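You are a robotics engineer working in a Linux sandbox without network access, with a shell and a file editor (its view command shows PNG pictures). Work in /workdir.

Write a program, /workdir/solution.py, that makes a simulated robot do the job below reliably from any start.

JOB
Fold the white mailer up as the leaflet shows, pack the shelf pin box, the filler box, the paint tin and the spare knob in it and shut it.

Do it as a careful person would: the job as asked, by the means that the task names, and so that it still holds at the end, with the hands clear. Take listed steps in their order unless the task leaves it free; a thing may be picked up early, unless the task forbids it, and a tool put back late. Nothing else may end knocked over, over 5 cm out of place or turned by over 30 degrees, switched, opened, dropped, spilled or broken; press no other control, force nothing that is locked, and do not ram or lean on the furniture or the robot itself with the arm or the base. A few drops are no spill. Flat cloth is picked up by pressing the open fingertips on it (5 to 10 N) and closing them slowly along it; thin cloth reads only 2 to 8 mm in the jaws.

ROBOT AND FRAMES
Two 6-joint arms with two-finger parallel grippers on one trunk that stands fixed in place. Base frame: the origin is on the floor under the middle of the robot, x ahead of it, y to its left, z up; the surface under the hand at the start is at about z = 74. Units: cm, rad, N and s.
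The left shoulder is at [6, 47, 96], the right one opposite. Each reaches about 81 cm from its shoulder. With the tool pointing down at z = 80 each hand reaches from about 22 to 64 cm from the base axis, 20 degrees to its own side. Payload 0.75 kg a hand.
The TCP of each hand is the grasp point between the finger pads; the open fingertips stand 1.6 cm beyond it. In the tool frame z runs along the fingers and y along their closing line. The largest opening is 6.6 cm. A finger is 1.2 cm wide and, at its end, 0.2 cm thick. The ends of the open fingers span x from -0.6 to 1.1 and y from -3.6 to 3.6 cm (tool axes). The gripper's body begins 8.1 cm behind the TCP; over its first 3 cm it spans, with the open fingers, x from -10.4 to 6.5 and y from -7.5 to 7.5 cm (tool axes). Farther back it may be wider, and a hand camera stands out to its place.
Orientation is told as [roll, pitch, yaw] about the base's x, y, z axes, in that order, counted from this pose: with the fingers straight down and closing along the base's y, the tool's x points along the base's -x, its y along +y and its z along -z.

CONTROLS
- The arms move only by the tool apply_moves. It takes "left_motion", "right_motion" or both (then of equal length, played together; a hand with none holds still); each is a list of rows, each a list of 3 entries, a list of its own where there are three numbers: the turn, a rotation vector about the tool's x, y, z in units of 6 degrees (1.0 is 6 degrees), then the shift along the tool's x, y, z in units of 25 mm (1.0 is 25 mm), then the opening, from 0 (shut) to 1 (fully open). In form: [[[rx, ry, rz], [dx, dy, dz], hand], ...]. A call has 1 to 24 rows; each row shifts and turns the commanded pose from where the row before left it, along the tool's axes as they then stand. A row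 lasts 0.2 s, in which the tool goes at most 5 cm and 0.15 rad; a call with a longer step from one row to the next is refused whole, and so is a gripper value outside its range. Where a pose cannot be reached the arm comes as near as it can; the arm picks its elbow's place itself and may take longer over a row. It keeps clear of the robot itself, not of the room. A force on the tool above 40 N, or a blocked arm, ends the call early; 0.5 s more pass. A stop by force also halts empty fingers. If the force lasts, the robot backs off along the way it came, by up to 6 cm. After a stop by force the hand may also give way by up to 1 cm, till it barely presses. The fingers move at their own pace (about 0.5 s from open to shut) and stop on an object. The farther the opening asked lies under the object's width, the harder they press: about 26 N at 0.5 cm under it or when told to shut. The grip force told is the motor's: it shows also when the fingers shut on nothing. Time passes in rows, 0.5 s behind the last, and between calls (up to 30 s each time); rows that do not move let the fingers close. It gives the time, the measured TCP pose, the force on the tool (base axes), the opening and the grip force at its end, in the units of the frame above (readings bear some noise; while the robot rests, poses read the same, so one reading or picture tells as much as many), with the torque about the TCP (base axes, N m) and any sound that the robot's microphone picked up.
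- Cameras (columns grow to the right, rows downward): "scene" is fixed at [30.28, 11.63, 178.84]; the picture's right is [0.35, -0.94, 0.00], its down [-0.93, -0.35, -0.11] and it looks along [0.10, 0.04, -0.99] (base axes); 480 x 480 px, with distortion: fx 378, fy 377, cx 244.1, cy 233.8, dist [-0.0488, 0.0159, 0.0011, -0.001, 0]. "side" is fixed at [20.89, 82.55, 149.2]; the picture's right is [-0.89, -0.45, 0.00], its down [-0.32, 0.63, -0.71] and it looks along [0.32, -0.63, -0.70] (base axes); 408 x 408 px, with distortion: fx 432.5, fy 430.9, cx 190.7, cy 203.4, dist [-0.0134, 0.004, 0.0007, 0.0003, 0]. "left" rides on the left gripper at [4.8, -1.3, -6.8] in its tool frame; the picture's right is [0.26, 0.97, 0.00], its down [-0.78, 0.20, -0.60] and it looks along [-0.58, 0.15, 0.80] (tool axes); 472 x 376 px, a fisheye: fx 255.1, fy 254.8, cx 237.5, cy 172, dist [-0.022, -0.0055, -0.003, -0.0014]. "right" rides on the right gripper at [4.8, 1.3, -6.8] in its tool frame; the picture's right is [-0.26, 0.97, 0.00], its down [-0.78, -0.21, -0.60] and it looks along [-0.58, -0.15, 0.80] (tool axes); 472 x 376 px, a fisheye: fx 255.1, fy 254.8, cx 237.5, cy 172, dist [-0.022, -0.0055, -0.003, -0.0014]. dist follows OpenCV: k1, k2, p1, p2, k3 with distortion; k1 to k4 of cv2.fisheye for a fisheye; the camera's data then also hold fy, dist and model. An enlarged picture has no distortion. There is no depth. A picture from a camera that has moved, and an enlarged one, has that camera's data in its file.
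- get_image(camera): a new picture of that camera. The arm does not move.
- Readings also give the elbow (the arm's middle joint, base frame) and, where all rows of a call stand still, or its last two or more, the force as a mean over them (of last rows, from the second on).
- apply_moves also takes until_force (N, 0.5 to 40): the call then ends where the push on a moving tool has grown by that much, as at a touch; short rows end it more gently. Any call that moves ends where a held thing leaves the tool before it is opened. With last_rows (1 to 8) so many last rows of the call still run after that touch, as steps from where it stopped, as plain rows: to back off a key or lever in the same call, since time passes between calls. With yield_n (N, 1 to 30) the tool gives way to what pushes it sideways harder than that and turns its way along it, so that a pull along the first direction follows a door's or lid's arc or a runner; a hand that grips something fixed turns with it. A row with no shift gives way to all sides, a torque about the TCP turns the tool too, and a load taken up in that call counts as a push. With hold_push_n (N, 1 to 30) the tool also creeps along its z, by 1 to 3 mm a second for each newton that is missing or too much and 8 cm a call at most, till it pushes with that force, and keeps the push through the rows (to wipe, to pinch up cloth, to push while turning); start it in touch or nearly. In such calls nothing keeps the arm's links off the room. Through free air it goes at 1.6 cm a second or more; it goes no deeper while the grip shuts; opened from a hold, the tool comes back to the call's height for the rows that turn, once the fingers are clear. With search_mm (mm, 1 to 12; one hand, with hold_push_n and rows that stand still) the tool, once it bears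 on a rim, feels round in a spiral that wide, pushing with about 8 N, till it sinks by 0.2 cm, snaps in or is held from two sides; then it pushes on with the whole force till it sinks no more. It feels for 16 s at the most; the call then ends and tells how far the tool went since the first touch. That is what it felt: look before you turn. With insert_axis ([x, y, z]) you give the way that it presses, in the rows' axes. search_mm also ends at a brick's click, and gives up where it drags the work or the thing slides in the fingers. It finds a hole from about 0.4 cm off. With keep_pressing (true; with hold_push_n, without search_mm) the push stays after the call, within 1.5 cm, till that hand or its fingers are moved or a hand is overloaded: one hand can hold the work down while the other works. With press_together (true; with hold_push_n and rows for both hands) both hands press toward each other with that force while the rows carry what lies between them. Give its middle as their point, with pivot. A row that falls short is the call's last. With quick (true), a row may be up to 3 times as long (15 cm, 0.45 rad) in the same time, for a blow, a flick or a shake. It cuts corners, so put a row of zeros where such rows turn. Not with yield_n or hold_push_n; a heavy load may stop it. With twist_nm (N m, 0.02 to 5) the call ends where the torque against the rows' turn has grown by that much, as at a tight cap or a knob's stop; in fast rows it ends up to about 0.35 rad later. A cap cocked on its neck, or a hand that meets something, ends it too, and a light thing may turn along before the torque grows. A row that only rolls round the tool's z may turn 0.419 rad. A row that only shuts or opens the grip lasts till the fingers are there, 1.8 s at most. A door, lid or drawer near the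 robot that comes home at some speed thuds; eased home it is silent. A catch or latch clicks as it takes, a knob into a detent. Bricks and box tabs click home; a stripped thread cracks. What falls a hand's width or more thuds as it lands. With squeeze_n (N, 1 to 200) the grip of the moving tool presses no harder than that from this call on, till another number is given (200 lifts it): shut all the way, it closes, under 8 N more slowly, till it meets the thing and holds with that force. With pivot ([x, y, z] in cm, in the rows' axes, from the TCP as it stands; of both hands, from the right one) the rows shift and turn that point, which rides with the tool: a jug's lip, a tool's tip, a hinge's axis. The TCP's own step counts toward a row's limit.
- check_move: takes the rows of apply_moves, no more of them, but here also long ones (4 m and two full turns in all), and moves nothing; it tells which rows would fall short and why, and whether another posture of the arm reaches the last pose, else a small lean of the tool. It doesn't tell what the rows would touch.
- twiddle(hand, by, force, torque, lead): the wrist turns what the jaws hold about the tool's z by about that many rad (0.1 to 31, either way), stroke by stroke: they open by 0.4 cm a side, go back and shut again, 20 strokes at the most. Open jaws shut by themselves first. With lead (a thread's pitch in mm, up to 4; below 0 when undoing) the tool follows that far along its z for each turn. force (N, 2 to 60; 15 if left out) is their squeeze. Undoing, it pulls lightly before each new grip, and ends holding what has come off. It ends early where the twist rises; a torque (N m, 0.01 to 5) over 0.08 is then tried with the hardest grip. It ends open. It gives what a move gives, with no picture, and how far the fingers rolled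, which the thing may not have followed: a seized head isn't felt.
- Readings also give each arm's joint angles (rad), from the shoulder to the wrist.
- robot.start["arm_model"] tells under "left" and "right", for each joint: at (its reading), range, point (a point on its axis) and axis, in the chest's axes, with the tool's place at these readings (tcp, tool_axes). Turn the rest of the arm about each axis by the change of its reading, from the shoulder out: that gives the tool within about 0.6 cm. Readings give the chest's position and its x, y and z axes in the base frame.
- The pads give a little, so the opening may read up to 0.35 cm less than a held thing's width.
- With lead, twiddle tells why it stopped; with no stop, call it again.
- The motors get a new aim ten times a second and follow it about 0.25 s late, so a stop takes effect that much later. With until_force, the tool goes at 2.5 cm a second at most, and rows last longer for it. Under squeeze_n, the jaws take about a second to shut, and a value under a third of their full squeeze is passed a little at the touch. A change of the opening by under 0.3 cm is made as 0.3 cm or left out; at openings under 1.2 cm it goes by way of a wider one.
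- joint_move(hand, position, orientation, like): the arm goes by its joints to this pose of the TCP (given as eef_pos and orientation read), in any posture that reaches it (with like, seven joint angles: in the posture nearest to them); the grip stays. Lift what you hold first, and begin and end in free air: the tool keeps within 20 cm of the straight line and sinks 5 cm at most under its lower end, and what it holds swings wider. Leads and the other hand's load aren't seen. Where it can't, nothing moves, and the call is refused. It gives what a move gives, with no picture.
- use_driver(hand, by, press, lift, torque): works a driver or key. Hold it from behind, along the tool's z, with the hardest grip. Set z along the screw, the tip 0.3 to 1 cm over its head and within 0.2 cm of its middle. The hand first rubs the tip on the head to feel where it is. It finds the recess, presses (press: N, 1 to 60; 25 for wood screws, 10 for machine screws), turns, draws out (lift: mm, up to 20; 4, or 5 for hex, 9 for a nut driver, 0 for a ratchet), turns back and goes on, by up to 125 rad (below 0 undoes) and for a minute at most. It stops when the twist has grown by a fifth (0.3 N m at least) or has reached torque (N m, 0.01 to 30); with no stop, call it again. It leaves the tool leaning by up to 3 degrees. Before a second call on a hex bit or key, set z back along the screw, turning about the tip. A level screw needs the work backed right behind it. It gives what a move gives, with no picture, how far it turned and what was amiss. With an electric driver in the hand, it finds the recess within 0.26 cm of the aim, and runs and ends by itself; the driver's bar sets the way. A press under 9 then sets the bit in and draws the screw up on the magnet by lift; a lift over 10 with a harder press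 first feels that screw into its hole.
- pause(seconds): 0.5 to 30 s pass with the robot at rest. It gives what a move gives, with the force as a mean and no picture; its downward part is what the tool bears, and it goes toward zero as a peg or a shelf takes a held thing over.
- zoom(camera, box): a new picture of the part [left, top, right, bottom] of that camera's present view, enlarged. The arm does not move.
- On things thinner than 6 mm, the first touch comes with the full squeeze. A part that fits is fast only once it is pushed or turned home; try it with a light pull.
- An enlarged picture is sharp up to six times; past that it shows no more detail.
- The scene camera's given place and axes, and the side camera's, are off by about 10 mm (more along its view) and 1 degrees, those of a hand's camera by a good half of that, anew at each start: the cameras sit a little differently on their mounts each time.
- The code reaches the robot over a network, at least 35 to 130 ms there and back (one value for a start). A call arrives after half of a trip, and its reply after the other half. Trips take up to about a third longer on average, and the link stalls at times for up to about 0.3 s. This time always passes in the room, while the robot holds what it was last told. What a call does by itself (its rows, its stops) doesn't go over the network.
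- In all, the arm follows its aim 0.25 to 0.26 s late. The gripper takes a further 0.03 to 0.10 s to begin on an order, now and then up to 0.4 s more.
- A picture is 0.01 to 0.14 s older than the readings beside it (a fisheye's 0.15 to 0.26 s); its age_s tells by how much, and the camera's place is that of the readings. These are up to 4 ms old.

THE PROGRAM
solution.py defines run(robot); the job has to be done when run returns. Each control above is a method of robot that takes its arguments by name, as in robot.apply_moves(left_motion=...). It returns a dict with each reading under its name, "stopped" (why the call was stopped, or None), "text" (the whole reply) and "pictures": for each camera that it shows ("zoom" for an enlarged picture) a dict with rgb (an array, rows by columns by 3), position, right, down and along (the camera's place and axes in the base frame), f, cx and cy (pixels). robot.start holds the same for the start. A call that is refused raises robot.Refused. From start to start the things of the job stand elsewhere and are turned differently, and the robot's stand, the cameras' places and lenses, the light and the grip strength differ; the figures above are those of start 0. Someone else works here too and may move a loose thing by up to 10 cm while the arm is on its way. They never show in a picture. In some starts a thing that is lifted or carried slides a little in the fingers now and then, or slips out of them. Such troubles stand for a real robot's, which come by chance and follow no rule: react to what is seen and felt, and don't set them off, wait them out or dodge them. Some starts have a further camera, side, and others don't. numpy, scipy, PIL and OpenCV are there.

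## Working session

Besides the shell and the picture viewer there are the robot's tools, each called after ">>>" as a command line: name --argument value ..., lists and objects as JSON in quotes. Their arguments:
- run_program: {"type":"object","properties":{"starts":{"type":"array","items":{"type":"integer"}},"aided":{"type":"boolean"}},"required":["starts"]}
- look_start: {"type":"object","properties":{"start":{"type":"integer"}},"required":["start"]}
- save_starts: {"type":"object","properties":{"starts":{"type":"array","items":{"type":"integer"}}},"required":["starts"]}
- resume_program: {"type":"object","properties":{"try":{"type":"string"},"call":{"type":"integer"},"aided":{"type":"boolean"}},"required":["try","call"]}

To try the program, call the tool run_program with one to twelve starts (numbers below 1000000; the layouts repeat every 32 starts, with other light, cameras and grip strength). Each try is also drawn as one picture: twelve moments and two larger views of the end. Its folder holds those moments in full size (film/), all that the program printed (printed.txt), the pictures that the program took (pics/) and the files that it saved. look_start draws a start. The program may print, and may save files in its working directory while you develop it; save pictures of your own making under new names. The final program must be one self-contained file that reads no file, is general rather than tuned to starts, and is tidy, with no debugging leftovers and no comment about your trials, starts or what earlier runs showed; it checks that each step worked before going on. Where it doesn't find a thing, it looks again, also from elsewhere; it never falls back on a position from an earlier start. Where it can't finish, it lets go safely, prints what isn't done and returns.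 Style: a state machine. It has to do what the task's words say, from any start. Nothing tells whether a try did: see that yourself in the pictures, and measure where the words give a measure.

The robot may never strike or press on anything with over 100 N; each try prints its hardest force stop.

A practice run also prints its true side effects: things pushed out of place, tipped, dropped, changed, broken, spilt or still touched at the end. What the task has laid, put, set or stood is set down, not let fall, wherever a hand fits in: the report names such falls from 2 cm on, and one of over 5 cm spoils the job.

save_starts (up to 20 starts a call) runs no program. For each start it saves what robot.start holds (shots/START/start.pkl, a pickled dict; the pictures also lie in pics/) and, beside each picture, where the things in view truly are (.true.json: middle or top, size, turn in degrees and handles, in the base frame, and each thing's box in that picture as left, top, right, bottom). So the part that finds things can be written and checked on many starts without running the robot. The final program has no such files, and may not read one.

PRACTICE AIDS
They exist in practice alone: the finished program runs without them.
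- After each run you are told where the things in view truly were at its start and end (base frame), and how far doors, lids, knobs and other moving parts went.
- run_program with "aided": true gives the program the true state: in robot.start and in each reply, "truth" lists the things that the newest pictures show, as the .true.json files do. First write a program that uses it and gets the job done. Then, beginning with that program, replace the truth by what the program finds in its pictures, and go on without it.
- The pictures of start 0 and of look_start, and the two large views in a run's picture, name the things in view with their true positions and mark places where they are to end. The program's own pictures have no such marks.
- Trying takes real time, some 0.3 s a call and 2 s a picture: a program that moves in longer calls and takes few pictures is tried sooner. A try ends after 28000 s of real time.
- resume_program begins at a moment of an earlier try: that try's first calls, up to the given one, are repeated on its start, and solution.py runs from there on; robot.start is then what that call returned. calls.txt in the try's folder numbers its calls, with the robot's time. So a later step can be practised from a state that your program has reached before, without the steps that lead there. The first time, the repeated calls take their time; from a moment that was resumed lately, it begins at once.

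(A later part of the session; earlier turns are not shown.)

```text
truly, at the start (base frame, cm): white mailer middle [43.4, 19.2, 74.1], turned -84.0 degrees; shelf pin box middle [40.3, -17.8, 75.4], turned 99.0 degrees; white mailer inside top [43.8, 19.3, 74.3], turned -84.0 degrees; filler box middle [40.4, -10.1, 75.3], turned -178.0 degrees; paint tin middle [49.9, -17.0, 75.5], turned 95.0 degrees; spare knob middle [49.6, -9.5, 75.5], turned 95.0 degrees; white mailer right front ear middle [36.5, 7.5, 74.1], turned to -0.0 degrees (shut 90.0, open 0.0); white mailer front wall middle [35.2, 18.3, 74.1], turned to 0.0 degrees (shut 90.0, open 0.0); white mailer right outer wall middle [44.7, 7.6, 74.1], turned to -0.0 degrees (shut 90.0, open 0.0); white mailer right wall top middle [45.1, 4.3, 74.1], turned to 0.0 degrees (shut 90.0, open 0.0); white mailer right inner wall middle [45.4, 1.2, 74.1], turned to 0.0 degrees (shut 90.0, open 0.0); white mailer left front ear middle [34.0, 29.1, 74.1], turned to -0.0 degrees (shut 90.0, open 0.0); white mailer right back ear middle [52.7, 9.4, 74.1], turned to 0.0 degrees (shut 90.0, open 0.0); white mailer back wall middle [51.6, 20.2, 74.1], turned to -0.0 degrees (shut 90.0, open 0.0); white mailer left outer wall middle [42.1, 30.9, 74.1], turned to -0.0 degrees (shut 90.0, open 0.0); white mailer left wall top middle [41.7, 34.1, 74.1], turned to 0.0 degrees (shut 90.0, open 0.0)
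truly, at the end (base frame, cm): white mailer middle [45.1, 14.4, 74.2], turned 133.0 degrees; shelf pin box middle [42.8, 17.5, 75.3], turned -134.0 degrees; white mailer inside top [44.8, 14.1, 74.3], turned 133.0 degrees; filler box middle [48.3, 11.2, 75.2], turned 43.0 degrees; paint tin middle [43.3, 12.5, 75.4], turned -105.0 degrees; spare knob middle [46.9, 15.2, 75.4], turned 173.0 degrees; white mailer right wall top middle [39.2, 20.6, 79.9], turned to 93.2 degrees (shut 90.0, open 0.0); white mailer right front ear middle [41.4, 22.7, 76.9], turned to 89.5 degrees (shut 90.0, open 0.0); white mailer right outer wall middle [39.0, 20.9, 77.1], turned to 89.5 degrees (shut 90.0, open 0.0); white mailer right lid wing middle [39.7, 20.0, 77.6], turned to 89.6 degrees (shut 90.0, open 0.0); white mailer right inner wall middle [39.5, 20.3, 77.1], turned to 86.1 degrees (shut 90.0, open 0.0); white mailer right back ear middle [37.0, 18.6, 76.9], turned to 89.5 degrees (shut 90.0, open 0.0); shallow blue tray middle [44.8, -14.0, 74.7], turned 95.0 degrees; white mailer front wall middle [49.0, 18.2, 77.0], turned to 89.2 degrees (shut 90.0, open 0.0); white mailer lid middle [45.0, 14.4, 79.7], turned to 91.3 degrees (shut 90.0, open 0.0); white mailer tuck flap middle [48.8, 18.0, 76.9], turned to 88.2 degrees (shut 90.0, open 0.0)
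truly, parts that move: white mailer right front ear turns from 90 (shut) to 0 (open) degrees: -0 at the start, -8.8 to 154.3 on the way, 89.5 at the end; white mailer front wall turns from 90 (shut) to 0 (open) degrees: 0 at the start, 0 to 139.3 on the way, 89.2 at the end; white mailer right outer wall turns from 90 (shut) to 0 (open) degrees: -0 at the start, -0 to 90.5 on the way, 89.5 at the end; white mailer right wall top turns from 90 (shut) to 0 (open) degrees: 0 at the start, -0.1 to 99.2 on the way, 93.2 at the end; white mailer right inner wall turns from 90 (shut) to 0 (open) degrees: 0 at the start, 0 to 108.4 on the way, 86.1 at the end; white mailer left front ear turns from 90 (shut) to 0 (open) degrees: -0 at the start, -7.5 to 147.9 on the way, 89.5 at the end; white mailer right back ear turns from 90 (shut) to 0 (open) degrees: 0 at the start, -1.4 to 155.5 on the way, 89.5 at the end; white mailer back wall turns from 90 (shut) to 0 (open) degrees: -0 at the start, -0.1 to 138.4 on the way, 91.2 at the end

start 127: the program ran to its end; ended at 1349 s after 764 calls; force stops 0; side effects: none; picture: runs/095_start127/film.png
truly, at the start (base frame, cm): white mailer middle [44.1, 35.2, 74.1], turned -133.0 degrees; shelf pin box middle [40.2, -7.2, 75.4], turned 80.0 degrees; white mailer inside top [44.4, 35.0, 74.3], turned -133.0 degrees; filler box middle [42.8, 0.1, 75.3], turned 163.0 degrees; paint tin middle [49.5, -9.5, 75.5], turned 76.0 degrees; spare knob middle [51.7, -2.3, 75.5], turned 76.0 degrees; white mailer front wall middle [38.1, 40.9, 74.1], turned to 0.0 degrees (shut 90.0, open 0.0); white mailer left front ear middle [45.5, 48.7, 74.1], turned to -0.0 degrees (shut 90.0, open 0.0); white mailer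 left outer wall middle [52.1, 43.8, 74.1], turned to -0.0 degrees (shut 90.0, open 0.0); white mailer back wall middle [50.2, 29.6, 74.1], turned to -0.0 degrees (shut 90.0, open 0.0); white mailer left wall top middle [54.3, 46.2, 74.1], turned to 0.0 degrees (shut 90.0, open 0.0); white mailer right front ear middle [30.7, 32.8, 74.1], turned to -0.0 degrees (shut 90.0, open 0.0); white mailer right outer wall middle [36.1, 26.6, 74.1], turned to -0.0 degrees (shut 90.0, open 0.0); white mailer left back ear middle [57.5, 37.6, 74.1], turned to 0.0 degrees (shut 90.0, open 0.0); white mailer left inner wall middle [56.5, 48.5, 74.1], turned to 0.0 degrees (shut 90.0, open 0.0); shallow blue tray middle [45.7, -4.7, 74.7], turned 76.0 degrees
truly, at the end (base frame, cm): white mailer middle [41.6, 19.9, 74.2], turned 149.0 degrees; shelf pin box middle [38.7, 22.0, 75.3], turned 61.0 degrees; white mailer inside top [41.4, 19.6, 74.3], turned 149.0 degrees; filler box middle [45.9, 17.9, 75.2], turned 58.0 degrees; paint tin middle [40.7, 17.6, 75.4], turned -45.0 degrees; spare knob middle [43.1, 20.3, 75.4], turned 150.0 degrees; white mailer right wall top middle [34.3, 24.3, 79.9], turned to 93.3 degrees (shut 90.0, open 0.0); white mailer right front ear middle [35.9, 26.9, 76.9], turned to 89.7 degrees (shut 90.0, open 0.0); white mailer right lid wing middle [35.1, 23.7, 77.6], turned to 94.2 degrees (shut 90.0, open 0.0); white mailer right outer wall middle [34.0, 24.5, 77.1], turned to 89.5 degrees (shut 90.0, open 0.0); white mailer right inner wall middle [34.7, 24.1, 77.1], turned to 86.0 degrees (shut 90.0, open 0.0); white mailer front wall middle [44.4, 24.6, 77.0], turned to 89.2 degrees (shut 90.0, open 0.0); white mailer tuck flap middle [44.3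, 24.3, 77.0], turned to 88.4 degrees (shut 90.0, open 0.0); white mailer lid middle [41.6, 19.9, 79.7], turned to 91.2 degrees (shut 90.0, open 0.0); white mailer right back ear middle [32.8, 21.7, 76.9], turned to 89.5 degrees (shut 90.0, open 0.0); white mailer left wall top middle [48.9, 15.5, 79.9], turned to 95.1 degrees (shut 90.0, open 0.0)
truly, parts that move: white mailer front wall turns from 90 (shut) to 0 (open) degrees: 0 at the start, 0 to 142.1 on the way, 89.2 at the end; white mailer left front ear turns from 90 (shut) to 0 (open) degrees: -0 at the start, -15.3 to 156.6 on the way, 89.5 at the end; white mailer left outer wall turns from 90 (shut) to 0 (open) degrees: -0 at the start, -0 to 90.5 on the way, 89.6 at the end; white mailer back wall turns from 90 (shut) to 0 (open) degrees: -0 at the start, -0.3 to 137.5 on the way, 91.2 at the end; white mailer left wall top turns from 90 (shut) to 0 (open) degrees: 0 at the start, -0.1 to 98.4 on the way, 95.1 at the end; white mailer right front ear turns from 90 (shut) to 0 (open) degrees: -0 at the start, -15.3 to 160.8 on the way, 89.7 at the end; white mailer right outer wall turns from 90 (shut) to 0 (open) degrees: -0 at the start, -1 to 90.5 on the way, 89.5 at the end; white mailer left back ear turns from 90 (shut) to 0 (open) degrees: 0 at the start, -1.4 to 156.4 on the way, 89.5 at the end

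start 128: the program ran to its end; ended at 1184 s after 667 calls; force stops 0; side effects: none; picture: runs/095_start128/film.png
truly, at the start (base frame, cm): white mailer middle [49.4, 24.3, 74.1], turned 16.0 degrees; shelf pin box middle [41.0, -12.2, 75.4], turned 175.0 degrees; white mailer inside top [49.3, 24.7, 74.3], turned 16.0 degrees; filler box middle [33.5, -10.2, 75.3], turned -102.0 degrees; paint tin middle [42.5, -2.8, 75.5], turned 171.0 degrees; spare knob middle [35.2, -1.1, 75.5], turned 171.0 degrees; shallow blue tray middle [38.1, -6.9, 74.7], turned 171.0 degrees; white mailer left outer wall middle [38.1, 21.1, 74.1], turned to -0.0 degrees (shut 90.0, open 0.0); white mailer left wall top middle [35.0, 20.2, 74.1], turned to 0.0 degrees (shut 90.0, open 0.0); white mailer left inner wall middle [31.9, 19.3, 74.1], turned to 0.0 degrees (shut 90.0, open 0.0); white mailer left front ear middle [41.2, 13.5, 74.1], turned to -0.0 degrees (shut 90.0, open 0.0); white mailer left back ear middle [36.7, 29.2, 74.1], turned to 0.0 degrees (shut 90.0, open 0.0); white mailer front wall middle [51.7, 16.3, 74.1], turned to 0.0 degrees (shut 90.0, open 0.0); white mailer back wall middle [47.1, 32.3, 74.1], turned to -0.0 degrees (shut 90.0, open 0.0); white mailer left lid wing middle [35.4, 37.5, 74.1], turned to 0.0 degrees (shut 90.0, open 0.0); white mailer lid middle [44.9, 40.1, 74.1], turned to -0.0 degrees (shut 90.0, open 0.0)
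truly, at the end (base frame, cm): white mailer middle [45.6, 22.3, 74.2], turned -39.0 degrees; shelf pin box middle [48.3, 20.3, 75.3], turned 53.0 degrees; white mailer inside top [45.9, 22.6, 74.3], turned -39.0 degrees; filler box middle [42.2, 25.2, 75.2], turned 50.0 degrees; paint tin middle [46.6, 25.1, 75.4], turned -36.0 degrees; spare knob middle [44.0, 21.4, 75.4], turned -151.0 degrees; white mailer left wall top middle [39.0, 27.6, 79.9], turned to 94.1 degrees (shut 90.0, open 0.0); white mailer left back ear middle [40.8, 30.0, 76.9], turned to 89.5 degrees (shut 90.0, open 0.0); white mailer left outer wall middle [38.7, 27.8, 77.1], turned to 89.5 degrees (shut 90.0, open 0.0); white mailer left lid wing middle [39.8, 27.0, 77.6], turned to 96.7 degrees (shut 90.0, open 0.0); white mailer left inner wall middle [39.3, 27.4, 77.1], turned to 85.2 degrees (shut 90.0, open 0.0); white mailer left front ear middle [37.0, 25.2, 76.9], turned to 89.5 degrees (shut 90.0, open 0.0); white mailer lid middle [45.6, 22.3, 79.7], turned to 91.1 degrees (shut 90.0, open 0.0); white mailer back wall middle [48.9, 26.5, 77.1], turned to 91.3 degrees (shut 90.0, open 0.0); white mailer tuck flap middle [42.4, 18.3, 77.0], turned to 88.4 degrees (shut 90.0, open 0.0); white mailer front wall middle [42.2, 18.1, 77.0], turned to 89.2 degrees (shut 90.0, open 0.0)
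truly, parts that move: white mailer left outer wall turns from 90 (shut) to 0 (open) degrees: -0 at the start, -0.1 to 90.5 on the way, 89.5 at the end; white mailer left wall top turns from 90 (shut) to 0 (open) degrees: 0 at the start, -0.1 to 99.2 on the way, 94.1 at the end; white mailer left inner wall turns from 90 (shut) to 0 (open) degrees: 0 at the start, 0 to 100.5 on the way, 85.2 at the end; white mailer left front ear turns from 90 (shut) to 0 (open) degrees: -0 at the start, -13.5 to 157.1 on the way, 89.5 at the end; white mailer left back ear turns from 90 (shut) to 0 (open) degrees: 0 at the start, -6.5 to 155.5 on the way, 89.5 at the end; white mailer front wall turns from 90 (shut) to 0 (open) degrees: 0 at the start, -0.1 to 141.2 on the way, 89.2 at the end; white mailer back wall turns from 90 (shut) to 0 (open) degrees: -0 at the start, -0.3 to 138.5 on the way, 91.3 at the end; white mailer left lid wing turns from 90 (shut) to 0 (open) degrees: 0 at the start, 0 to 165.1 on the way, 96.7 at the end

start 129: the program ran to its end; ended at 1276 s after 741 calls; force stops 0; side effects: none; picture: runs/095_start129/film.png
truly, at the start (base frame, cm): white mailer middle [36.7, 27.5, 74.1], turned -70.0 degrees; shelf pin box middle [23.4, -9.1, 75.4], turned 84.0 degrees; white mailer inside top [37.0, 27.6, 74.3], turned -70.0 degrees; filler box middle [25.6, -1.7, 75.3], turned 167.0 degrees; paint tin middle [32.9, -10.9, 75.5], turned 80.0 degrees; spare knob middle [34.6, -3.6, 75.5], turned 80.0 degrees; shallow blue tray middle [28.8, -6.4, 74.7], turned 80.0 degrees; white mailer right inner wall middle [43.0, 10.5, 74.1], turned to 0.0 degrees (shut 90.0, open 0.0); white mailer back wall middle [44.5, 30.4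, 74.1], turned to -0.0 degrees (shut 90.0, open 0.0); white mailer left back ear middle [40.5, 40.5, 74.1], turned to 0.0 degrees (shut 90.0, open 0.0); white mailer right front ear middle [32.8, 14.5, 74.1], turned to -0.0 degrees (shut 90.0, open 0.0); white mailer left outer wall middle [32.6, 38.5, 74.1], turned to -0.0 degrees (shut 90.0, open 0.0); white mailer right wall top middle [41.9, 13.4, 74.1], turned to 0.0 degrees (shut 90.0, open 0.0); white mailer front wall middle [28.9, 24.6, 74.1], turned to 0.0 degrees (shut 90.0, open 0.0); white mailer lid middle [52.1, 33.2, 74.1], turned to -0.0 degrees (shut 90.0, open 0.0); white mailer left wall top middle [31.4, 41.5, 74.1], turned to 0.0 degrees (shut 90.0, open 0.0)
truly, at the end (base frame, cm): white mailer middle [47.7, 15.2, 74.1], turned 146.0 degrees; shelf pin box middle [44.3, 17.2, 75.3], turned 57.0 degrees; white mailer inside top [47.4, 14.9, 74.3], turned 146.0 degrees; filler box middle [51.0, 12.3, 75.2], turned -125.0 degrees; paint tin middle [46.3, 12.5, 75.4], turned 46.0 degrees; spare knob middle [48.8, 15.7, 75.4], turned 31.0 degrees; white mailer right wall top middle [40.6, 20.0, 79.9], turned to 93.5 degrees (shut 90.0, open 0.0); white mailer right front ear middle [42.3, 22.5, 76.9], turned to 89.5 degrees (shut 90.0, open 0.0); white mailer right outer wall middle [40.3, 20.1, 77.1], turned to 89.5 degrees (shut 90.0, open 0.0); white mailer right lid wing middle [41.4, 19.4, 77.7], turned to 94.9 degrees (shut 90.0, open 0.0); white mailer right inner wall middle [40.9, 19.7, 77.1], turned to 85.8 degrees (shut 90.0, open 0.0); white mailer right back ear middle [38.9, 17.5, 76.9], turned to 89.5 degrees (shut 90.0, open 0.0); white mailer front wall middle [50.7, 19.7,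 77.0], turned to 89.2 degrees (shut 90.0, open 0.0); white mailer tuck flap middle [50.5, 19.4, 77.0], turned to 88.9 degrees (shut 90.0, open 0.0); white mailer lid middle [47.6, 15.2, 79.8], turned to 90.7 degrees (shut 90.0, open 0.0); mailer leaflet middle [73.5, 32.7, 87.3], turned -83.0 degrees
truly, parts that move: white mailer right inner wall turns from 90 (shut) to 0 (open) degrees: 0 at the start, -0.4 to 100.8 on the way, 85.8 at the end; white mailer back wall turns from 90 (shut) to 0 (open) degrees: -0 at the start, -0.3 to 138.3 on the way, 91.2 at the end; white mailer left back ear turns from 90 (shut) to 0 (open) degrees: 0 at the start, -1.4 to 150.2 on the way, 89.5 at the end; white mailer right front ear turns from 90 (shut) to 0 (open) degrees: -0 at the start, -11.1 to 158.3 on the way, 89.5 at the end; white mailer left outer wall turns from 90 (shut) to 0 (open) degrees: -0 at the start, -0.1 to 90.4 on the way, 89.5 at the end; white mailer right wall top turns from 90 (shut) to 0 (open) degrees: 0 at the start, -0.6 to 99.3 on the way, 93.5 at the end; white mailer front wall turns from 90 (shut) to 0 (open) degrees: 0 at the start, -1 to 140.7 on the way, 89.2 at the end; white mailer lid turns from 90 (shut) to 0 (open) degrees: -0 at the start, -4.5 to 91.2 on the way, 90.7 at the end

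start 130: the program ran to its end; ended at 1325 s after 734 calls; force stops 0; side effects: none; picture: runs/095_start130/film.png
truly, at the start (base frame, cm): white mailer middle [37.4, 20.1, 74.1], turned -53.0 degrees; shelf pin box middle [40.5, -18.0, 75.4], turned 145.0 degrees; white mailer inside top [37.7, 20.3, 74.3], turned -53.0 degrees; filler box middle [35.1, -12.5, 75.3], turned -132.0 degrees; paint tin middle [46.6, -10.5, 75.5], turned 141.0 degrees; spare knob middle [41.1, -5.5, 75.5], turned 141.0 degrees; white mailer front wall middle [30.7, 15.1, 74.1], turned to 0.0 degrees (shut 90.0, open 0.0); white mailer right front ear middle [37.4, 6.5, 74.1], turned to -0.0 degrees (shut 90.0, open 0.0); white mailer right outer wall middle [44.4, 10.7, 74.1], turned to -0.0 degrees (shut 90.0, open 0.0); white mailer right wall top middle [46.4, 8.1, 74.1], turned to 0.0 degrees (shut 90.0, open 0.0); white mailer left front ear middle [24.3, 23.9, 74.1], turned to -0.0 degrees (shut 90.0, open 0.0); white mailer back wall middle [44.0, 25.1, 74.1], turned to -0.0 degrees (shut 90.0, open 0.0); white mailer right inner wall middle [48.3, 5.6, 74.1], turned to 0.0 degrees (shut 90.0, open 0.0); white mailer left outer wall middle [30.3, 29.5, 74.1], turned to -0.0 degrees (shut 90.0, open 0.0); white mailer right back ear middle [50.4, 16.3, 74.1], turned to 0.0 degrees (shut 90.0, open 0.0); white mailer left wall top middle [28.3, 32.1, 74.1], turned to 0.0 degrees (shut 90.0, open 0.0)
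truly, at the end (base frame, cm): white mailer middle [45.5, 14.6, 74.2], turned 138.0 degrees; shelf pin box middle [43.2, 17.4, 75.3], turned -130.0 degrees; white mailer inside top [45.2, 14.3, 74.3], turned 138.0 degrees; filler box middle [49.4, 11.6, 75.2], turned -132.0 degrees; paint tin middle [44.4, 12.1, 75.4], turned -70.0 degrees; spare knob middle [47.3, 14.0, 75.4], turned 57.0 degrees; white mailer right wall top middle [39.2, 20.3, 79.9], turned to 93.5 degrees (shut 90.0, open 0.0); white mailer right front ear middle [41.2, 22.6, 76.9], turned to 89.5 degrees (shut 90.0, open 0.0); white mailer right outer wall middle [38.9, 20.5, 77.1], turned to 89.5 degrees (shut 90.0, open 0.0); white mailer right lid wing middle [39.9, 19.6, 77.6], turned to 95.7 degrees (shut 90.0, open 0.0); white mailer right inner wall middle [39.4, 20.1, 77.1], turned to 85.8 degrees (shut 90.0, open 0.0); white mailer right back ear middle [37.2, 18.1, 76.9], turned to 89.5 degrees (shut 90.0, open 0.0); white mailer front wall middle [49.1, 18.6, 77.0], turned to 89.2 degrees (shut 90.0, open 0.0); white mailer tuck flap middle [48.9, 18.4, 76.9], turned to 88.2 degrees (shut 90.0, open 0.0); white mailer lid middle [45.4, 14.6, 79.7], turned to 91.3 degrees (shut 90.0, open 0.0); shallow blue tray middle [40.7, -11.9, 74.7], turned 141.0 degrees
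truly, parts that move: white mailer front wall turns from 90 (shut) to 0 (open) degrees: 0 at the start, 0 to 138.1 on the way, 89.2 at the end; white mailer right front ear turns from 90 (shut) to 0 (open) degrees: -0 at the start, -6.3 to 150 on the way, 89.5 at the end; white mailer right outer wall turns from 90 (shut) to 0 (open) degrees: -0 at the start, -0 to 90.5 on the way, 89.5 at the end; white mailer right wall top turns from 90 (shut) to 0 (open) degrees: 0 at the start, -0.1 to 99.3 on the way, 93.5 at the end; white mailer left front ear turns from 90 (shut) to 0 (open) degrees: -0 at the start, -3.8 to 155.4 on the way, 89.5 at the end; white mailer back wall turns from 90 (shut) to 0 (open) degrees: -0 at the start, -0.3 to 137.9 on the way, 91.2 at the end; white mailer right inner wall turns from 90 (shut) to 0 (open) degrees: 0 at the start, -0.1 to 107.8 on the way, 85.8 at the end; white mailer left outer wall turns from 90 (shut) to 0 (open) degrees: -0 at the start, -0.2 to 90.4 on the way, 89.5 at the end

start 131: the program ran to its end; ended at 1318 s after 739 calls; force stops 0; side effects: none; picture: runs/095_start131/film.png
truly, at the start (base frame, cm): white mailer middle [42.1, 33.7, 74.1], turned 171.0 degrees; shelf pin box middle [43.5, -11.0, 75.4], turned -109.0 degrees; white mailer inside top [42.0, 33.3, 74.3], turned 171.0 degrees; filler box middle [39.7, -17.7, 75.3], turned -26.0 degrees; paint tin middle [34.6, -7.2, 75.5], turned -113.0 degrees; spare knob middle [31.3, -14.0, 75.5], turned -113.0 degrees; shallow blue tray middle [37.6, -12.5, 74.7], turned -113.0 degrees; white mailer tuck flap middle [38.2, 9.8, 74.1], turned to -0.0 degrees (shut 90.0, open 0.0); white mailer right back ear middle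 [30.0, 27.4, 74.1], turned to 0.0 degrees (shut 90.0, open 0.0); white mailer back wall middle [40.7, 25.5, 74.1], turned to -0.0 degrees (shut 90.0, open 0.0); white mailer right lid wing middle [29.7, 19.0, 74.1], turned to 0.0 degrees (shut 90.0, open 0.0); white mailer right outer wall middle [30.5, 35.6, 74.1], turned to -0.0 degrees (shut 90.0, open 0.0); white mailer right wall top middle [27.3, 36.2, 74.1], turned to -0.0 degrees (shut 90.0, open 0.0); white mailer lid middle [39.4, 17.5, 74.1], turned to -0.0 degrees (shut 90.0, open 0.0); white mailer right inner wall middle [24.1, 36.7, 74.1], turned to -0.0 degrees (shut 90.0, open 0.0); white mailer right front ear middle [32.7, 43.5, 74.1], turned to -0.0 degrees (shut 90.0, open 0.0)
truly, at the end (base frame, cm): white mailer middle [48.1, 13.6, 74.1], turned -50.0 degrees; shelf pin box middle [50.5, 10.9, 75.3], turned -138.0 degrees; white mailer inside top [48.4, 13.9, 74.3], turned -50.0 degrees; filler box middle [45.3, 17.8, 75.2], turned 40.0 degrees; paint tin middle [49.5, 15.9, 75.4], turned 4.0 degrees; spare knob middle [46.7, 13.6, 75.4], turned -87.0 degrees; white mailer left wall top middle [42.6, 20.1, 79.9], turned to 93.2 degrees (shut 90.0, open 0.0); white mailer left back ear middle [44.9, 22.0, 76.9], turned to 89.5 degrees (shut 90.0, open 0.0); white mailer left outer wall middle [42.4, 20.4, 77.1], turned to 89.5 degrees (shut 90.0, open 0.0); white mailer left lid wing middle [43.3, 19.4, 77.6], turned to 95.2 degrees (shut 90.0, open 0.0); white mailer left inner wall middle [42.9, 19.8, 77.1], turned to 86.1 degrees (shut 90.0, open 0.0); white mailer left front ear middle [40.3, 18.2, 76.9], turned to 89.5 degrees (shut 90.0, open 0.0); shallow blue tray middle [37.0,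 -13.5, 74.7], turned -112.0 degrees; white mailer lid middle [48.1, 13.6, 79.7], turned to 91.2 degrees (shut 90.0, open 0.0); white mailer back wall middle [52.2, 17.0, 77.1], turned to 91.3 degrees (shut 90.0, open 0.0)
truly, parts that move: white mailer tuck flap turns from 90 (shut) to 0 (open) degrees: -0 at the start, -2 to 127.9 on the way, 88.4 at the end; white mailer right back ear turns from 90 (shut) to 0 (open) degrees: 0 at the start, -5.3 to 158.9 on the way, 89.5 at the end; white mailer back wall turns from 90 (shut) to 0 (open) degrees: -0 at the start, -0.2 to 138.4 on the way, 91.3 at the end; white mailer right lid wing turns from 90 (shut) to 0 (open) degrees: 0 at the start, -1.5 to 158.2 on the way, 89.6 at the end; white mailer right outer wall turns from 90 (shut) to 0 (open) degrees: -0 at the start, -0 to 90.4 on the way, 89.5 at the end; white mailer right wall top turns from 90 (shut) to 0 (open) degrees: -0 at the start, -0.4 to 99.3 on the way, 84.6 at the end; white mailer lid turns from 90 (shut) to 0 (open) degrees: -0 at the start, -4.2 to 91.2 on the way, 91.2 at the end; white mailer right inner wall turns from 90 (shut) to 0 (open) degrees: -0 at the start, -0.2 to 100.1 on the way, 94.7 at the end
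```

```bash
cd /workdir && ls runs/095_start124 | head -50 && wc -l runs/095_start124/log.txt && grep -n "Trouble" runs/095*/log.txt | cut -c1-220 | head -60
```

```text
calls.txt
film
film.png
items.pkl
log.txt
looks.pkl
m.png
m1.png
m10.png
m11.png
m2.png
m3.png
m4.png
m5.png
m6.png
m7.png
m8.png
m9.png
pics
printed.txt
solution.py
states.pkl
367 runs/095_start124/log.txt
runs/095_start116/log.txt:233:Trouble while folding the tuck flap: the mailer is not where it was expected
runs/095_start116/log.txt:244:Trouble while folding the tuck flap: the mailer is not where it was expected
runs/095_start121/log.txt:233:Trouble while folding the tuck flap: the mailer is not where it was expected
runs/095_start122/log.txt:215:Trouble while folding the tuck flap: the mailer is not where it was expected
runs/095_start123/log.txt:196:Trouble while packing the things: something is in the way to the shelf pin box
runs/095_start123/log.txt:197:   at take < pack < pack_things < step Trouble
runs/095_start124/log.txt:175:Trouble while packing the things: the shelf pin box is not between the fingers
runs/095_start124/log.txt:176:   at take < pack < pack_things < step Trouble
runs/095_start124/log.txt:195:Trouble while packing the things: the shelf pin box is not in sight
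runs/095_start124/log.txt:196:   at seek < pack < pack_things < step Trouble
runs/095_start124/log.txt:215:Trouble while packing the things: the shelf pin box is not in sight
runs/095_start124/log.txt:216:   at seek < pack < pack_things < step Trouble
runs/095_start124/log.txt:235:Trouble while packing the things: the shelf pin box is not in sight
runs/095_start124/log.txt:236:   at seek < pack < pack_things < step Trouble
runs/095_start124/log.txt:282:Trouble while packing the things: the shelf pin box is not in sight
runs/095_start124/log.txt:283:   at seek < pack < pack_things < step Trouble
runs/095_start124/log.txt:302:Trouble while packing the things: the shelf pin box is not in sight
runs/095_start124/log.txt:303:   at seek < pack < pack_things < step Trouble
runs/095_start124/log.txt:322:Trouble while packing the things: the shelf pin box is not in sight
runs/095_start124/log.txt:323:   at seek < pack < pack_things < step Trouble
runs/095_start124/log.txt:342:Trouble while packing the things: the shelf pin box is not in sight
runs/095_start124/log.txt:343:   at seek < pack < pack_things < step Trouble
runs/095_start124/log.txt:362:Trouble while packing the things: the shelf pin box is not in sight
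runs/095_start124/log.txt:363:   at seek < pack < pack_things < step Trouble
runs/095_start130/log.txt:171:Trouble while packing the things: stopped in row 1 (left hand): the held thing left the tool; the commanded pose is now the measured one
runs/095_start130/log.txt:172:   at play < follow < cross < travel < pack < pack_things < step Trouble
runs/095_start131/log.txt:92:Trouble while turning the ears in: no free way for the left hand
runs/095_start131/log.txt:93:   at travel < reach < reach_ < sweep < turn_ears < step Trouble
```

```bash
cd /workdir && cat src/75_pack.py
```

```text
# ---------------------------------------------------------------- the things to pack

WOOD = np.array([1.15, .97, .72])    # the table's colour in white light
PEEK = 6.5    # how far short of its grip a hand stops for a close look
COMPASS = np.c_[np.cos(np.arange(24) * 15 * DEG), np.sin(np.arange(24) * 15 * DEG)]


def tints(picture, camera, clear, bare):
    """How warm, how green and how bright each pixel is, gauged by the wood at the bare points of the table."""
    rgb = cv2.GaussianBlur(picture['rgb'].astype(np.float32), (0, 0), 1.2)
    pixels = 6 * np.unique(np.round(project(picture, camera, bare[np.linalg.norm(bare - camera[:3, 3], axis=1) < 55]) / 6), axis=0)
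    wood = np.vstack([sample(rgb, pixels)[sample(clear, pixels) > .99], 200 * WOOD]) + 1
    wood = np.where(wood[:, 1:2] > 248, 1.85 * wood[:, 2:] * WOOD, wood)    # of overexposed wood only the blue tells anything
    wood = wood[wood[:, 0] > .6 * np.percentile(wood[:, 0], 80)]
    rgb = np.log(rgb / np.median(wood[np.argsort(wood[:, 2] / wood[:, 0])[:len(wood) * 3 // 4 + 1]], 0) * WOOD + .03)
    return rgb[..., 0] - rgb[..., 2], rgb[..., 1] - rgb[..., ::2].mean(2), rgb.mean(2)


class Item:
    """A thing to pack. Its frame lies under its middle, with x along it; sizes lists the ways in which it can lie."""

    def __init__(self, name, sizes, slot, colours, level):
        self.name, self.sizes, self.colours, self.level = name, sizes, colours, level
        self.slot = pose(spin(2, np.pi / 2), (*slot, 2 * HALF))
        self.size, self.frame, self.packed = sizes[0], None, False
        self.last, self.missed = None, []    # where it was seen last, and where a close look did not show it
        self.slack = 0.                      # how much of the room round the fingers is given up to get at it

    @property
    def round(self):
        return self.size[0] == self.size[1]

    def misses(self, point):
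        return sum(np.linalg.norm(point[:2] - place) < 3 for place in self.missed)

    def opening(self, grip):
        return min(OPEN, self.size[int(abs(grip[1, 1]) > .5)] + 2.3 - min(self.slack, .9))

    def fits(self, gap):
        return gap < OPEN - .3 and any(abs(gap - width) < .7 for width in self.size[:2])

    def outline(self, size=None):
        length, width, height = size or self.size
        ring = COMPASS if length == width else COMPASS / abs(COMPASS).max(1, keepdims=True)
        return np.vstack([np.insert(ring * [length / 2, width / 2], 2, z, 1) for z in (0, height)])

    def turns(self):
        """The turns about the upright that leave its shape as it is."""
        return pose(spin(2, np.arange(0, 360, 20 if self.round else 180) * DEG))

    def grips(self):
        """The hand's possible poses in the thing's frame."""
        turns = [spin(2, turn * DEG) @ spin(0, aside * DEG) @ spin(1, lean * DEG) @ DOWN
                 for turn in range(0, 360, 20 if self.round else 180)
                 for aside in ((0,) if self.round else (-7, 0, 7)) for lean in range(-40, 41, 5)]
        return [pose(R, self.grip_height() * EZ + .4 * R[:, 2]) for R in turns]

    def grip_height(self):
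        return max(1, self.size[2] - 1.2)

    def blobs(self, tint, clear):
        """The pixels of each patch that has this thing's colour."""
        for mask in self.colours(*tint):
            mask = cv2.morphologyEx((mask * clear).astype(np.uint8), cv2.MORPH_CLOSE, disc(3))
            cv2.drawContours(mask, [c for c in cv2.findContours(mask, cv2.RETR_LIST, cv2.CHAIN_APPROX_NONE)[0] if len(c) < 100], -1, 1, 3)
            count, labels, stats, _ = cv2.connectedComponentsWithStats(opened(mask, 9).astype(np.uint8))
            for k in range(1, count):
                if 120 < stats[k, 4] < 15000 and self.level[0] < np.median(tint[2][labels == k]) < self.level[1]:
                    yield np.argwhere(labels == k)[:, ::-1]

    def find(self, picture, camera, clear, tint, near, room):
        """Fits the thing's silhouette to each such patch on the table and takes the best and nearest fit, if it is good."""
        table, fits = project(picture, camera, GRID).reshape(-1, 2), []
        for blob in self.blobs(tint, clear):
            start = GRID.reshape(-1, 3)[np.linalg.norm(table - blob.mean(0), axis=1).argmin()]
            extent, scale = (blob @ COMPASS.T).max(0), np.linalg.norm(start - camera[:3, 3]) / picture['f']
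            away, area = np.linalg.norm(start[:2] - near[:2]), len(blob) * scale ** 2 / (self.sizes[0][0] * self.sizes[0][1])
            if away > 28 or start[0] < room.front - 2 or not .3 < area < 2.2:
                continue
            start = start + TRAY_FLOOR * under_tray(room.tray, [start])[0] * EZ
            for size, yaw in itertools.product(self.sizes, (0, .8, 1.6, 2.4)):
                def frame(z):
                    return pose(spin(2, yaw + z[3]), start + z[:3])

                def misfit(z):
                    pixels = project(picture, camera, apply(frame(z), self.outline(size)))
                    return np.r_[((pixels @ COMPASS.T).max(0) + z[4] - extent) * scale, 1.5 * z[2], .3 * z[4]]
                fit = least_squares(misfit, np.zeros(5), max_nfev=15)
                odd = .12 * (size != self.sizes[0]) + .006 * away + .05 * self.misses(start)
                fits.append((np.sqrt(fit.cost / 12) + odd, size, frame(fit.x)))
        error, size, frame = min(fits, key=lambda fit: fit[0], default=(np.inf, None, None))
        if error < .35:
            self.size, self.frame, self.last, self.error = size, frame, frame[:3, 3], error
        return error < .35


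class Knob(Item):
    """Stands on its wide head, with its narrow foot up."""

    def outline(self, size=None):
        points = super().outline(size)
        if (size or self.size) == self.sizes[0]:
            points = np.where(points[:, 2:] > 0, points * [.57, .57, 1], points + .55 * EZ)
        return points

    def grip_height(self):
        return .65 if self.size == self.sizes[0] else 1

    def fits(self, gap):
        return .7 < gap < 3.5


def make_items():
    def plain(warm, green, level):
        return (warm > np.where(level > -.3, -.22, -.14)) & (abs(green) < .12) & ((warm < .32) | (level < -1.5))

    def lettered(mask, speck=1):
        return [mask, cv2.morphologyEx(opened(mask, speck).astype(np.uint8), cv2.MORPH_CLOSE, disc(13))]

    def silver(warm, green, level):
        mask = plain(warm, green, level)
        return lettered(mask, 5) + [mask & (warm < .1), mask & (warm < .2) & (level > -.2)]    # white card is warmer, or in shade

    def orange(warm, green, _):
        sure = warm - 4 * green > .6
        return [sure, binary_propagation(sure, mask=warm > -.08)]

    return [Item('paint tin', [(3.5, 3.5, 2.2), (3.5, 2.2, 3.5)], (-.5, 2.5), silver, (-.85, 9)),
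            Knob('spare knob', [(3, 3, 2.2), (2.8, 2.2, 2.7)], (-.4, -1.5), lambda *c: [plain(*c), plain(*c) & (c[2] < -1.3)], (-9, -.75)),
            Item('filler box', [(7.2, 2.4, 1.8), (7.2, 1.8, 2.4)], (-4.2, .1), orange, (-9, 9)),
            Item('shelf pin box', [(5.2, 3.6, 2), (5.2, 2, 3.6)], (3.8, -.2), lambda _, green, __: lettered(green > .17), (-9, 9))]


def lean_of(grip):
    return tuple(grip[2, :2].round(2))


def pick_poses(frames, grip):
    """Where the hand looks from, where it grips and how far it lifts."""
    at = frames @ grip
    return np.stack([at @ shift(z=-PEEK), at, shift(z=7) @ at], -3)


def jointly(a, b):
    """The ease of two steps together, which is a little under that of the harder one."""
    return np.where(np.minimum(a, b) > 0, a * b / (np.hypot(a, b) + 1e-9), np.minimum(a, b))


class Packer(Folder):

    def __init__(self, robot):
        super().__init__(robot)
        self.items = make_items()
        self.carried = None    # the hand's side, the thing and where it was gripped

    def place_strokes(self, item, side):
        """The ways in which a hand can lower the thing into its slot."""
        others = [apply(other.slot, other.outline()) for other in self.items if other.packed]
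        strokes, gap = [], item.size[1] + .5
        for grip in item.grips():
            T = shift(z=.2) @ item.slot @ grip
            stroke = Stroke([shift(0, -5, 10) @ T, shift(z=7.5) @ T, T], gap, self.box.angles, ('floor',), grip=grip)
            stroke.ease = min([stroke.clearance(side) - .3] + [finger_distance(apply(inv(T), p), gap).min() + .5 for p in others])
            if stroke.ease > 0:
                strokes.append(stroke)
        return strokes

    def clutter(self, item):
        """Points on everything around the thing, and under what overhangs."""
        rim = along_lines([np.vstack([TRAY, TRAY[:1]])[:, :2] * .97], 1)[0] + 1.25 * EZ
        mailer, mesh = card(self.box.angles), np.array([1.8, 1.8, 2])
        mailer = np.unique(np.round(np.vstack([mailer, mailer * [1, 1, .5]]) / mesh).astype(int), axis=0) * mesh
        return np.vstack([apply(on_table(self.room.tray), rim), self.room.tall[self.room.tall[:, 1] < 30], apply(self.box.frame, mailer)]
                         + [apply(other.frame, other.outline()[::2]) for other in self.items if other is not item and other.frame is not None])

    def pick_ease(self, arm, item, frames, grip, clutter):
        """How easily the arm takes the thing so from each of the frames, in each of its turns (negative: not at all)."""
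        poses = pick_poses(frames[..., None, :, :] @ item.turns(), grip)
        ease = np.minimum(reach_margin(arm.side, poses, 1) - .03, .25) * 4
        if (ease > 0).any():
            near = apply(inv(poses[ease > 0, 1]), clutter)
            fingers, body = finger_distance(near, item.opening(grip), closing=True), body_distance(arm.side, near, PEEK)
            room = np.minimum(fingers + item.slack / 4, (body - 1.5) / 2).min(-1)
            over = arm_distance(arm.side, inverse(arm.side, poses[ease > 0, :2]), clutter[clutter[:, 2] > TABLE + 5]).min(-1)
            ease[ease > 0] = np.min([ease[ease > 0], room, (over - 1) / 2], 0)
        return ease

    def best_pick(self, arm, item, frame, grip, clutter):
        """The best of those for one frame, and the frame turned to suit."""
        ease = self.pick_ease(arm, item, frame, grip, clutter)
        return ease.max(), frame @ item.turns()[ease.argmax()]

    def place_options(self, arm, item):
        """For each lean of the grip, the arm's easiest way to lower the thing into its slot, and how easy it is."""
        frame = self.box.frame
        options = [(min(4 * (self.margin(arm, stroke, frame) - .03), .3 + stroke.ease), stroke) for stroke in self.place_strokes(item, arm.side)]
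        options = sorted([option for option in options if option[0] > 0 and self.is_free(arm, option[1], frame)], key=lambda option: option[0])
        return list({lean_of(stroke.grip): (ease, stroke) for ease, stroke in options}.values())

    def best_transfer(self, arm, item, options, clutter):
        """The arm's easiest way to pack the thing: its ease, its stroke and the frame to pick from."""
        ways = [(jointly(ease, pick_ease), stroke, turned) for ease, stroke in options
                for pick_ease, turned in [self.best_pick(arm, item, item.frame, stroke.grip, clutter)]]
        return max(ways, key=lambda way: way[0] + .3 * way[1].ease * (way[0] > 0), default=(-1, None, None))

    def best_relay(self, giver, item, options, clutter):
        """How this arm can set the thing down for the other to pack: the frame to pick from, the grip and that place."""
        for turn in (0, np.pi / 2)[:1 + (item.size[0] < OPEN - 1)]:
            grips = pose(spin(2, turn)) @ list({lean_of(grip): grip for grip in item.grips() if abs(grip[1, 1]) > .999}.values())
            picks = [(ease, frame, grip) for grip in grips for ease, frame in [self.best_pick(giver, item, item.frame, grip, clutter)] if ease > 0]
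            if picks and options:
                break
        else:
            return None
        spots = np.meshgrid(np.arange(self.room.front + 6, 52, 2), np.arange(-16, 21, 2), np.arange(0, 1 if item.round else 180, 30) * DEG)
        places = shift(z=.2) @ on_table(np.stack(spots, -1).reshape(-1, 3))
        beside = abs(apply(inv(places), clutter[clutter[:, 2] < TABLE + 5])[..., :2]) - np.divide(item.size[:2], 2)
        places = places[np.maximum(*columns(beside)).min(1) > max(1.3, 2.2 - 1.5 * item.slack)]
        eases = np.max([jointly(ease, self.pick_ease(giver.partner, item, places, stroke.grip, clutter).max(1)) for ease, stroke in options], 0)
        places, eases = places[eases > .09], eases[eases > .09]
        if not len(places):
            return None
        eases = np.array([jointly(jointly(eases, ease), self.pick_ease(giver, item, places, grip, clutter).max(1)) for ease, _, grip in picks])
        i, k = np.unravel_index((eases + .5 * (eases > 0) * [[abs(grip[2, 2])] for _, _, grip in picks]).argmax(), eases.shape)
        _, frame, grip = picks[i]
        return (frame, grip, self.best_pick(giver, item, places[k], grip, clutter)[1]) if eases[i, k] > 0 else None

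    def spot_items(self, arm, items, near):
        """Takes a picture with this hand; gives those of the things that it shows."""
        picture = arm.picture()
        view = picture, arm.pose() @ arm.mount, clear_of_fingers(picture, arm.mount)
        tint = tints(*view, GRID[(self.room.free > 3) & (abs(GRID[..., 0] - self.room.front - 21) < 18)])
        self.spot_tray(*view, tint[0])
        return [item for item in items if item.find(*view, tint, near, self.room)]

    def spot_tray(self, picture, camera, clear, warm):
        view, was = TopView(picture, camera), self.room.tray
        evidence = view.seen * sample(clear * (warm < -.3) - clear * (warm > .3), view.pixels)
        spot, score = view.find(evidence, [TRAY], was, 14, was[2] + np.arange(-30, 31, 3) * DEG)
        if score > .52:
            self.room.place_tray(spot)

    def seek(self, item):
        """Looks for a thing where it was last, in the tray, and all round; one that is nowhere else fell into the mailer."""
        tray = self.room.tray[:2]
        last = tray if item.last is None else item.last[:2]
        for place in [last, tray, *(last + 11 * COMPASS[::4]), self.box.spot[:2], *(last + 24 * COMPASS[2::4])]:
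            arm = self.right if place[1] < 6 else self.left
            poses = self.vantages(arm, np.r_[place, TABLE], 29, 34)[0]
            if len(poses):
                self.make_room(arm)
                self.travel(arm, min(poses[:25], key=lambda T: (T @ arm.mount)[2, :3] @ SIGHT), OPEN, 1)
                if item in self.spot_items(arm, [other for other in self.items if other.frame is None and not other.packed], place):
                    return
        item.packed = item.last is not None and self.over_mailer(item.last, 2)
        if not item.packed:
            item.missed = []
            raise Trouble('the %s is not in sight' % item.name)

    def take(self, arm, item, frame, grip):
        """Looks at the thing from close by and picks it up; False if it has to be planned for anew."""
        self.make_room(arm)
        for _ in range(4):
            self.travel(arm, pick_poses(frame, grip)[0], OPEN, 1)
            if not self.spot_items(arm, [item], frame[:, 3]):
                item.missed.append(frame[:2, 3])
                if item.misses(frame[:, 3]) > 2:    # it has been seen here again and again from farther off
                    break
                item.frame = None
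                return False
            aimed_at, frame = frame, min(item.frame @ item.turns(), key=lambda F: np.linalg.norm(F[:3, 0] - frame[:3, 0]))
            if np.linalg.norm(gap_between(aimed_at, frame) * [1, 1, 1, 5, 5, 5]) < 1.5:
                break
            if self.pick_ease(arm, item, frame, grip, self.clutter(item))[0] < -.15:
                return False
        _, at, lifted = pick_poses(frame, grip)
        item.frame = None
        for T in (at @ shift(z=-2.5), at):
            arm.line(T, item.opening(grip), speed=1.2)
            if not arm.settle():
                raise Trouble('something is in the way to the %s' % item.name)
        arm.jaws(0, 10, 7)
        if not item.fits(arm.gap):
            raise Trouble('the %s is not between the fingers' % item.name)
        arm.gripping, item.offset = True, shift(*(inv(at) @ arm.pose())[:3, 3] * [1, 0, 1])
        self.carried = arm.side, item, at
        self.note('taken', arm=arm, snap=False)
        arm.line(lifted)
        return True

    def put_down(self, arm, item, poses):
        """Goes down through the poses and lets go, making sure first that the thing is still held."""
        for T, speed in zip(poses[-2:], (2, 1)):
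            bore = arm.force[2]
            arm.line(T @ item.offset, speed=speed)
            if not item.fits(arm.gap):
                raise Trouble('the %s has slipped out' % item.name)
            if arm.force[2] < max(bore, 0) + 10:
                arm.settle()
        arm.gripping, self.carried = False, None
        arm.jaws(arm.gap + .8)
        self.note('put', arm=arm)
        arm.line(shift(z=8) @ arm.aimed_pose())

    def put_back(self):
        """After trouble on the way: sets a thing that is still held down where it came from, or notes where it fell."""
        side, item, at = self.carried
        arm = self.arms[side]
        arm.wait(1)
        item.last, item.missed = arm.pose()[:3, 3], []
        if item.fits(arm.gap):
            arm.resync()
            arm.gripping, item.last = True, at[:3, 3]
            self.travel(arm, shift(z=7) @ at, 0, 1)
            self.put_down(arm, item, [shift(z=7) @ at, at])
        self.carried = None

    def over_mailer(self, point, margin=0.):
        return within(PANELS['floor'].outline, apply(inv(self.box.frame), [point])[:, :2], -margin)[0]

    def pack(self, item):
        """Takes the thing a step nearer to its slot: finds it, packs it, hands it over or brings the mailer to suit."""
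        if item.frame is None:
            return self.seek(item)
        clutter = self.clutter(item)
        options = {arm: self.place_options(arm, item) for arm in self.arms.values()}
        (ease, stroke, frame), arm = max([(self.best_transfer(arm, item, options[arm], clutter), arm) for arm in options],
                                         key=lambda way: way[0][0])
        if ease > 0:
            if self.take(arm, item, frame, stroke.grip):
                self.travel(arm, self.box.frame @ stroke.poses[0], 0, 1)
                self.box.disturb(.4, 1.5)
                if not self.box.look(arm):
                    self.box.disturb(3, 8)
                    self.overview(arm)
                    self.travel(arm, self.box.frame @ stroke.poses[0], 0, 1)
                self.put_down(arm, item, self.box.frame @ stroke.poses)
                item.packed = True
            return
        if self.over_mailer(item.frame[:3, 3]):
            item.slot, item.frame, item.packed = inv(self.box.frame) @ item.frame, None, True
            return
        for arm in (self.right, self.left):
            way = self.best_relay(arm, item, options[arm.partner], clutter)
            if way:
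                frame, grip, place = way
                if self.take(arm, item, frame, grip):
                    poses = pick_poses(place, grip)[:0:-1]
                    self.travel(arm, poses[0], 0, 1)
                    self.put_down(arm, item, poses)
                    item.frame = place
                return
        strokes = self.place_strokes(item, 'left')
        item.frame, item.slack = None if item.slack else item.frame, item.slack + .3
        self.make_room(self.left)
        self.bring(strokes, self.suitable(strokes) * (SPOTS[..., 1] > min(self.box.spot[1] + 9, 36)))
```

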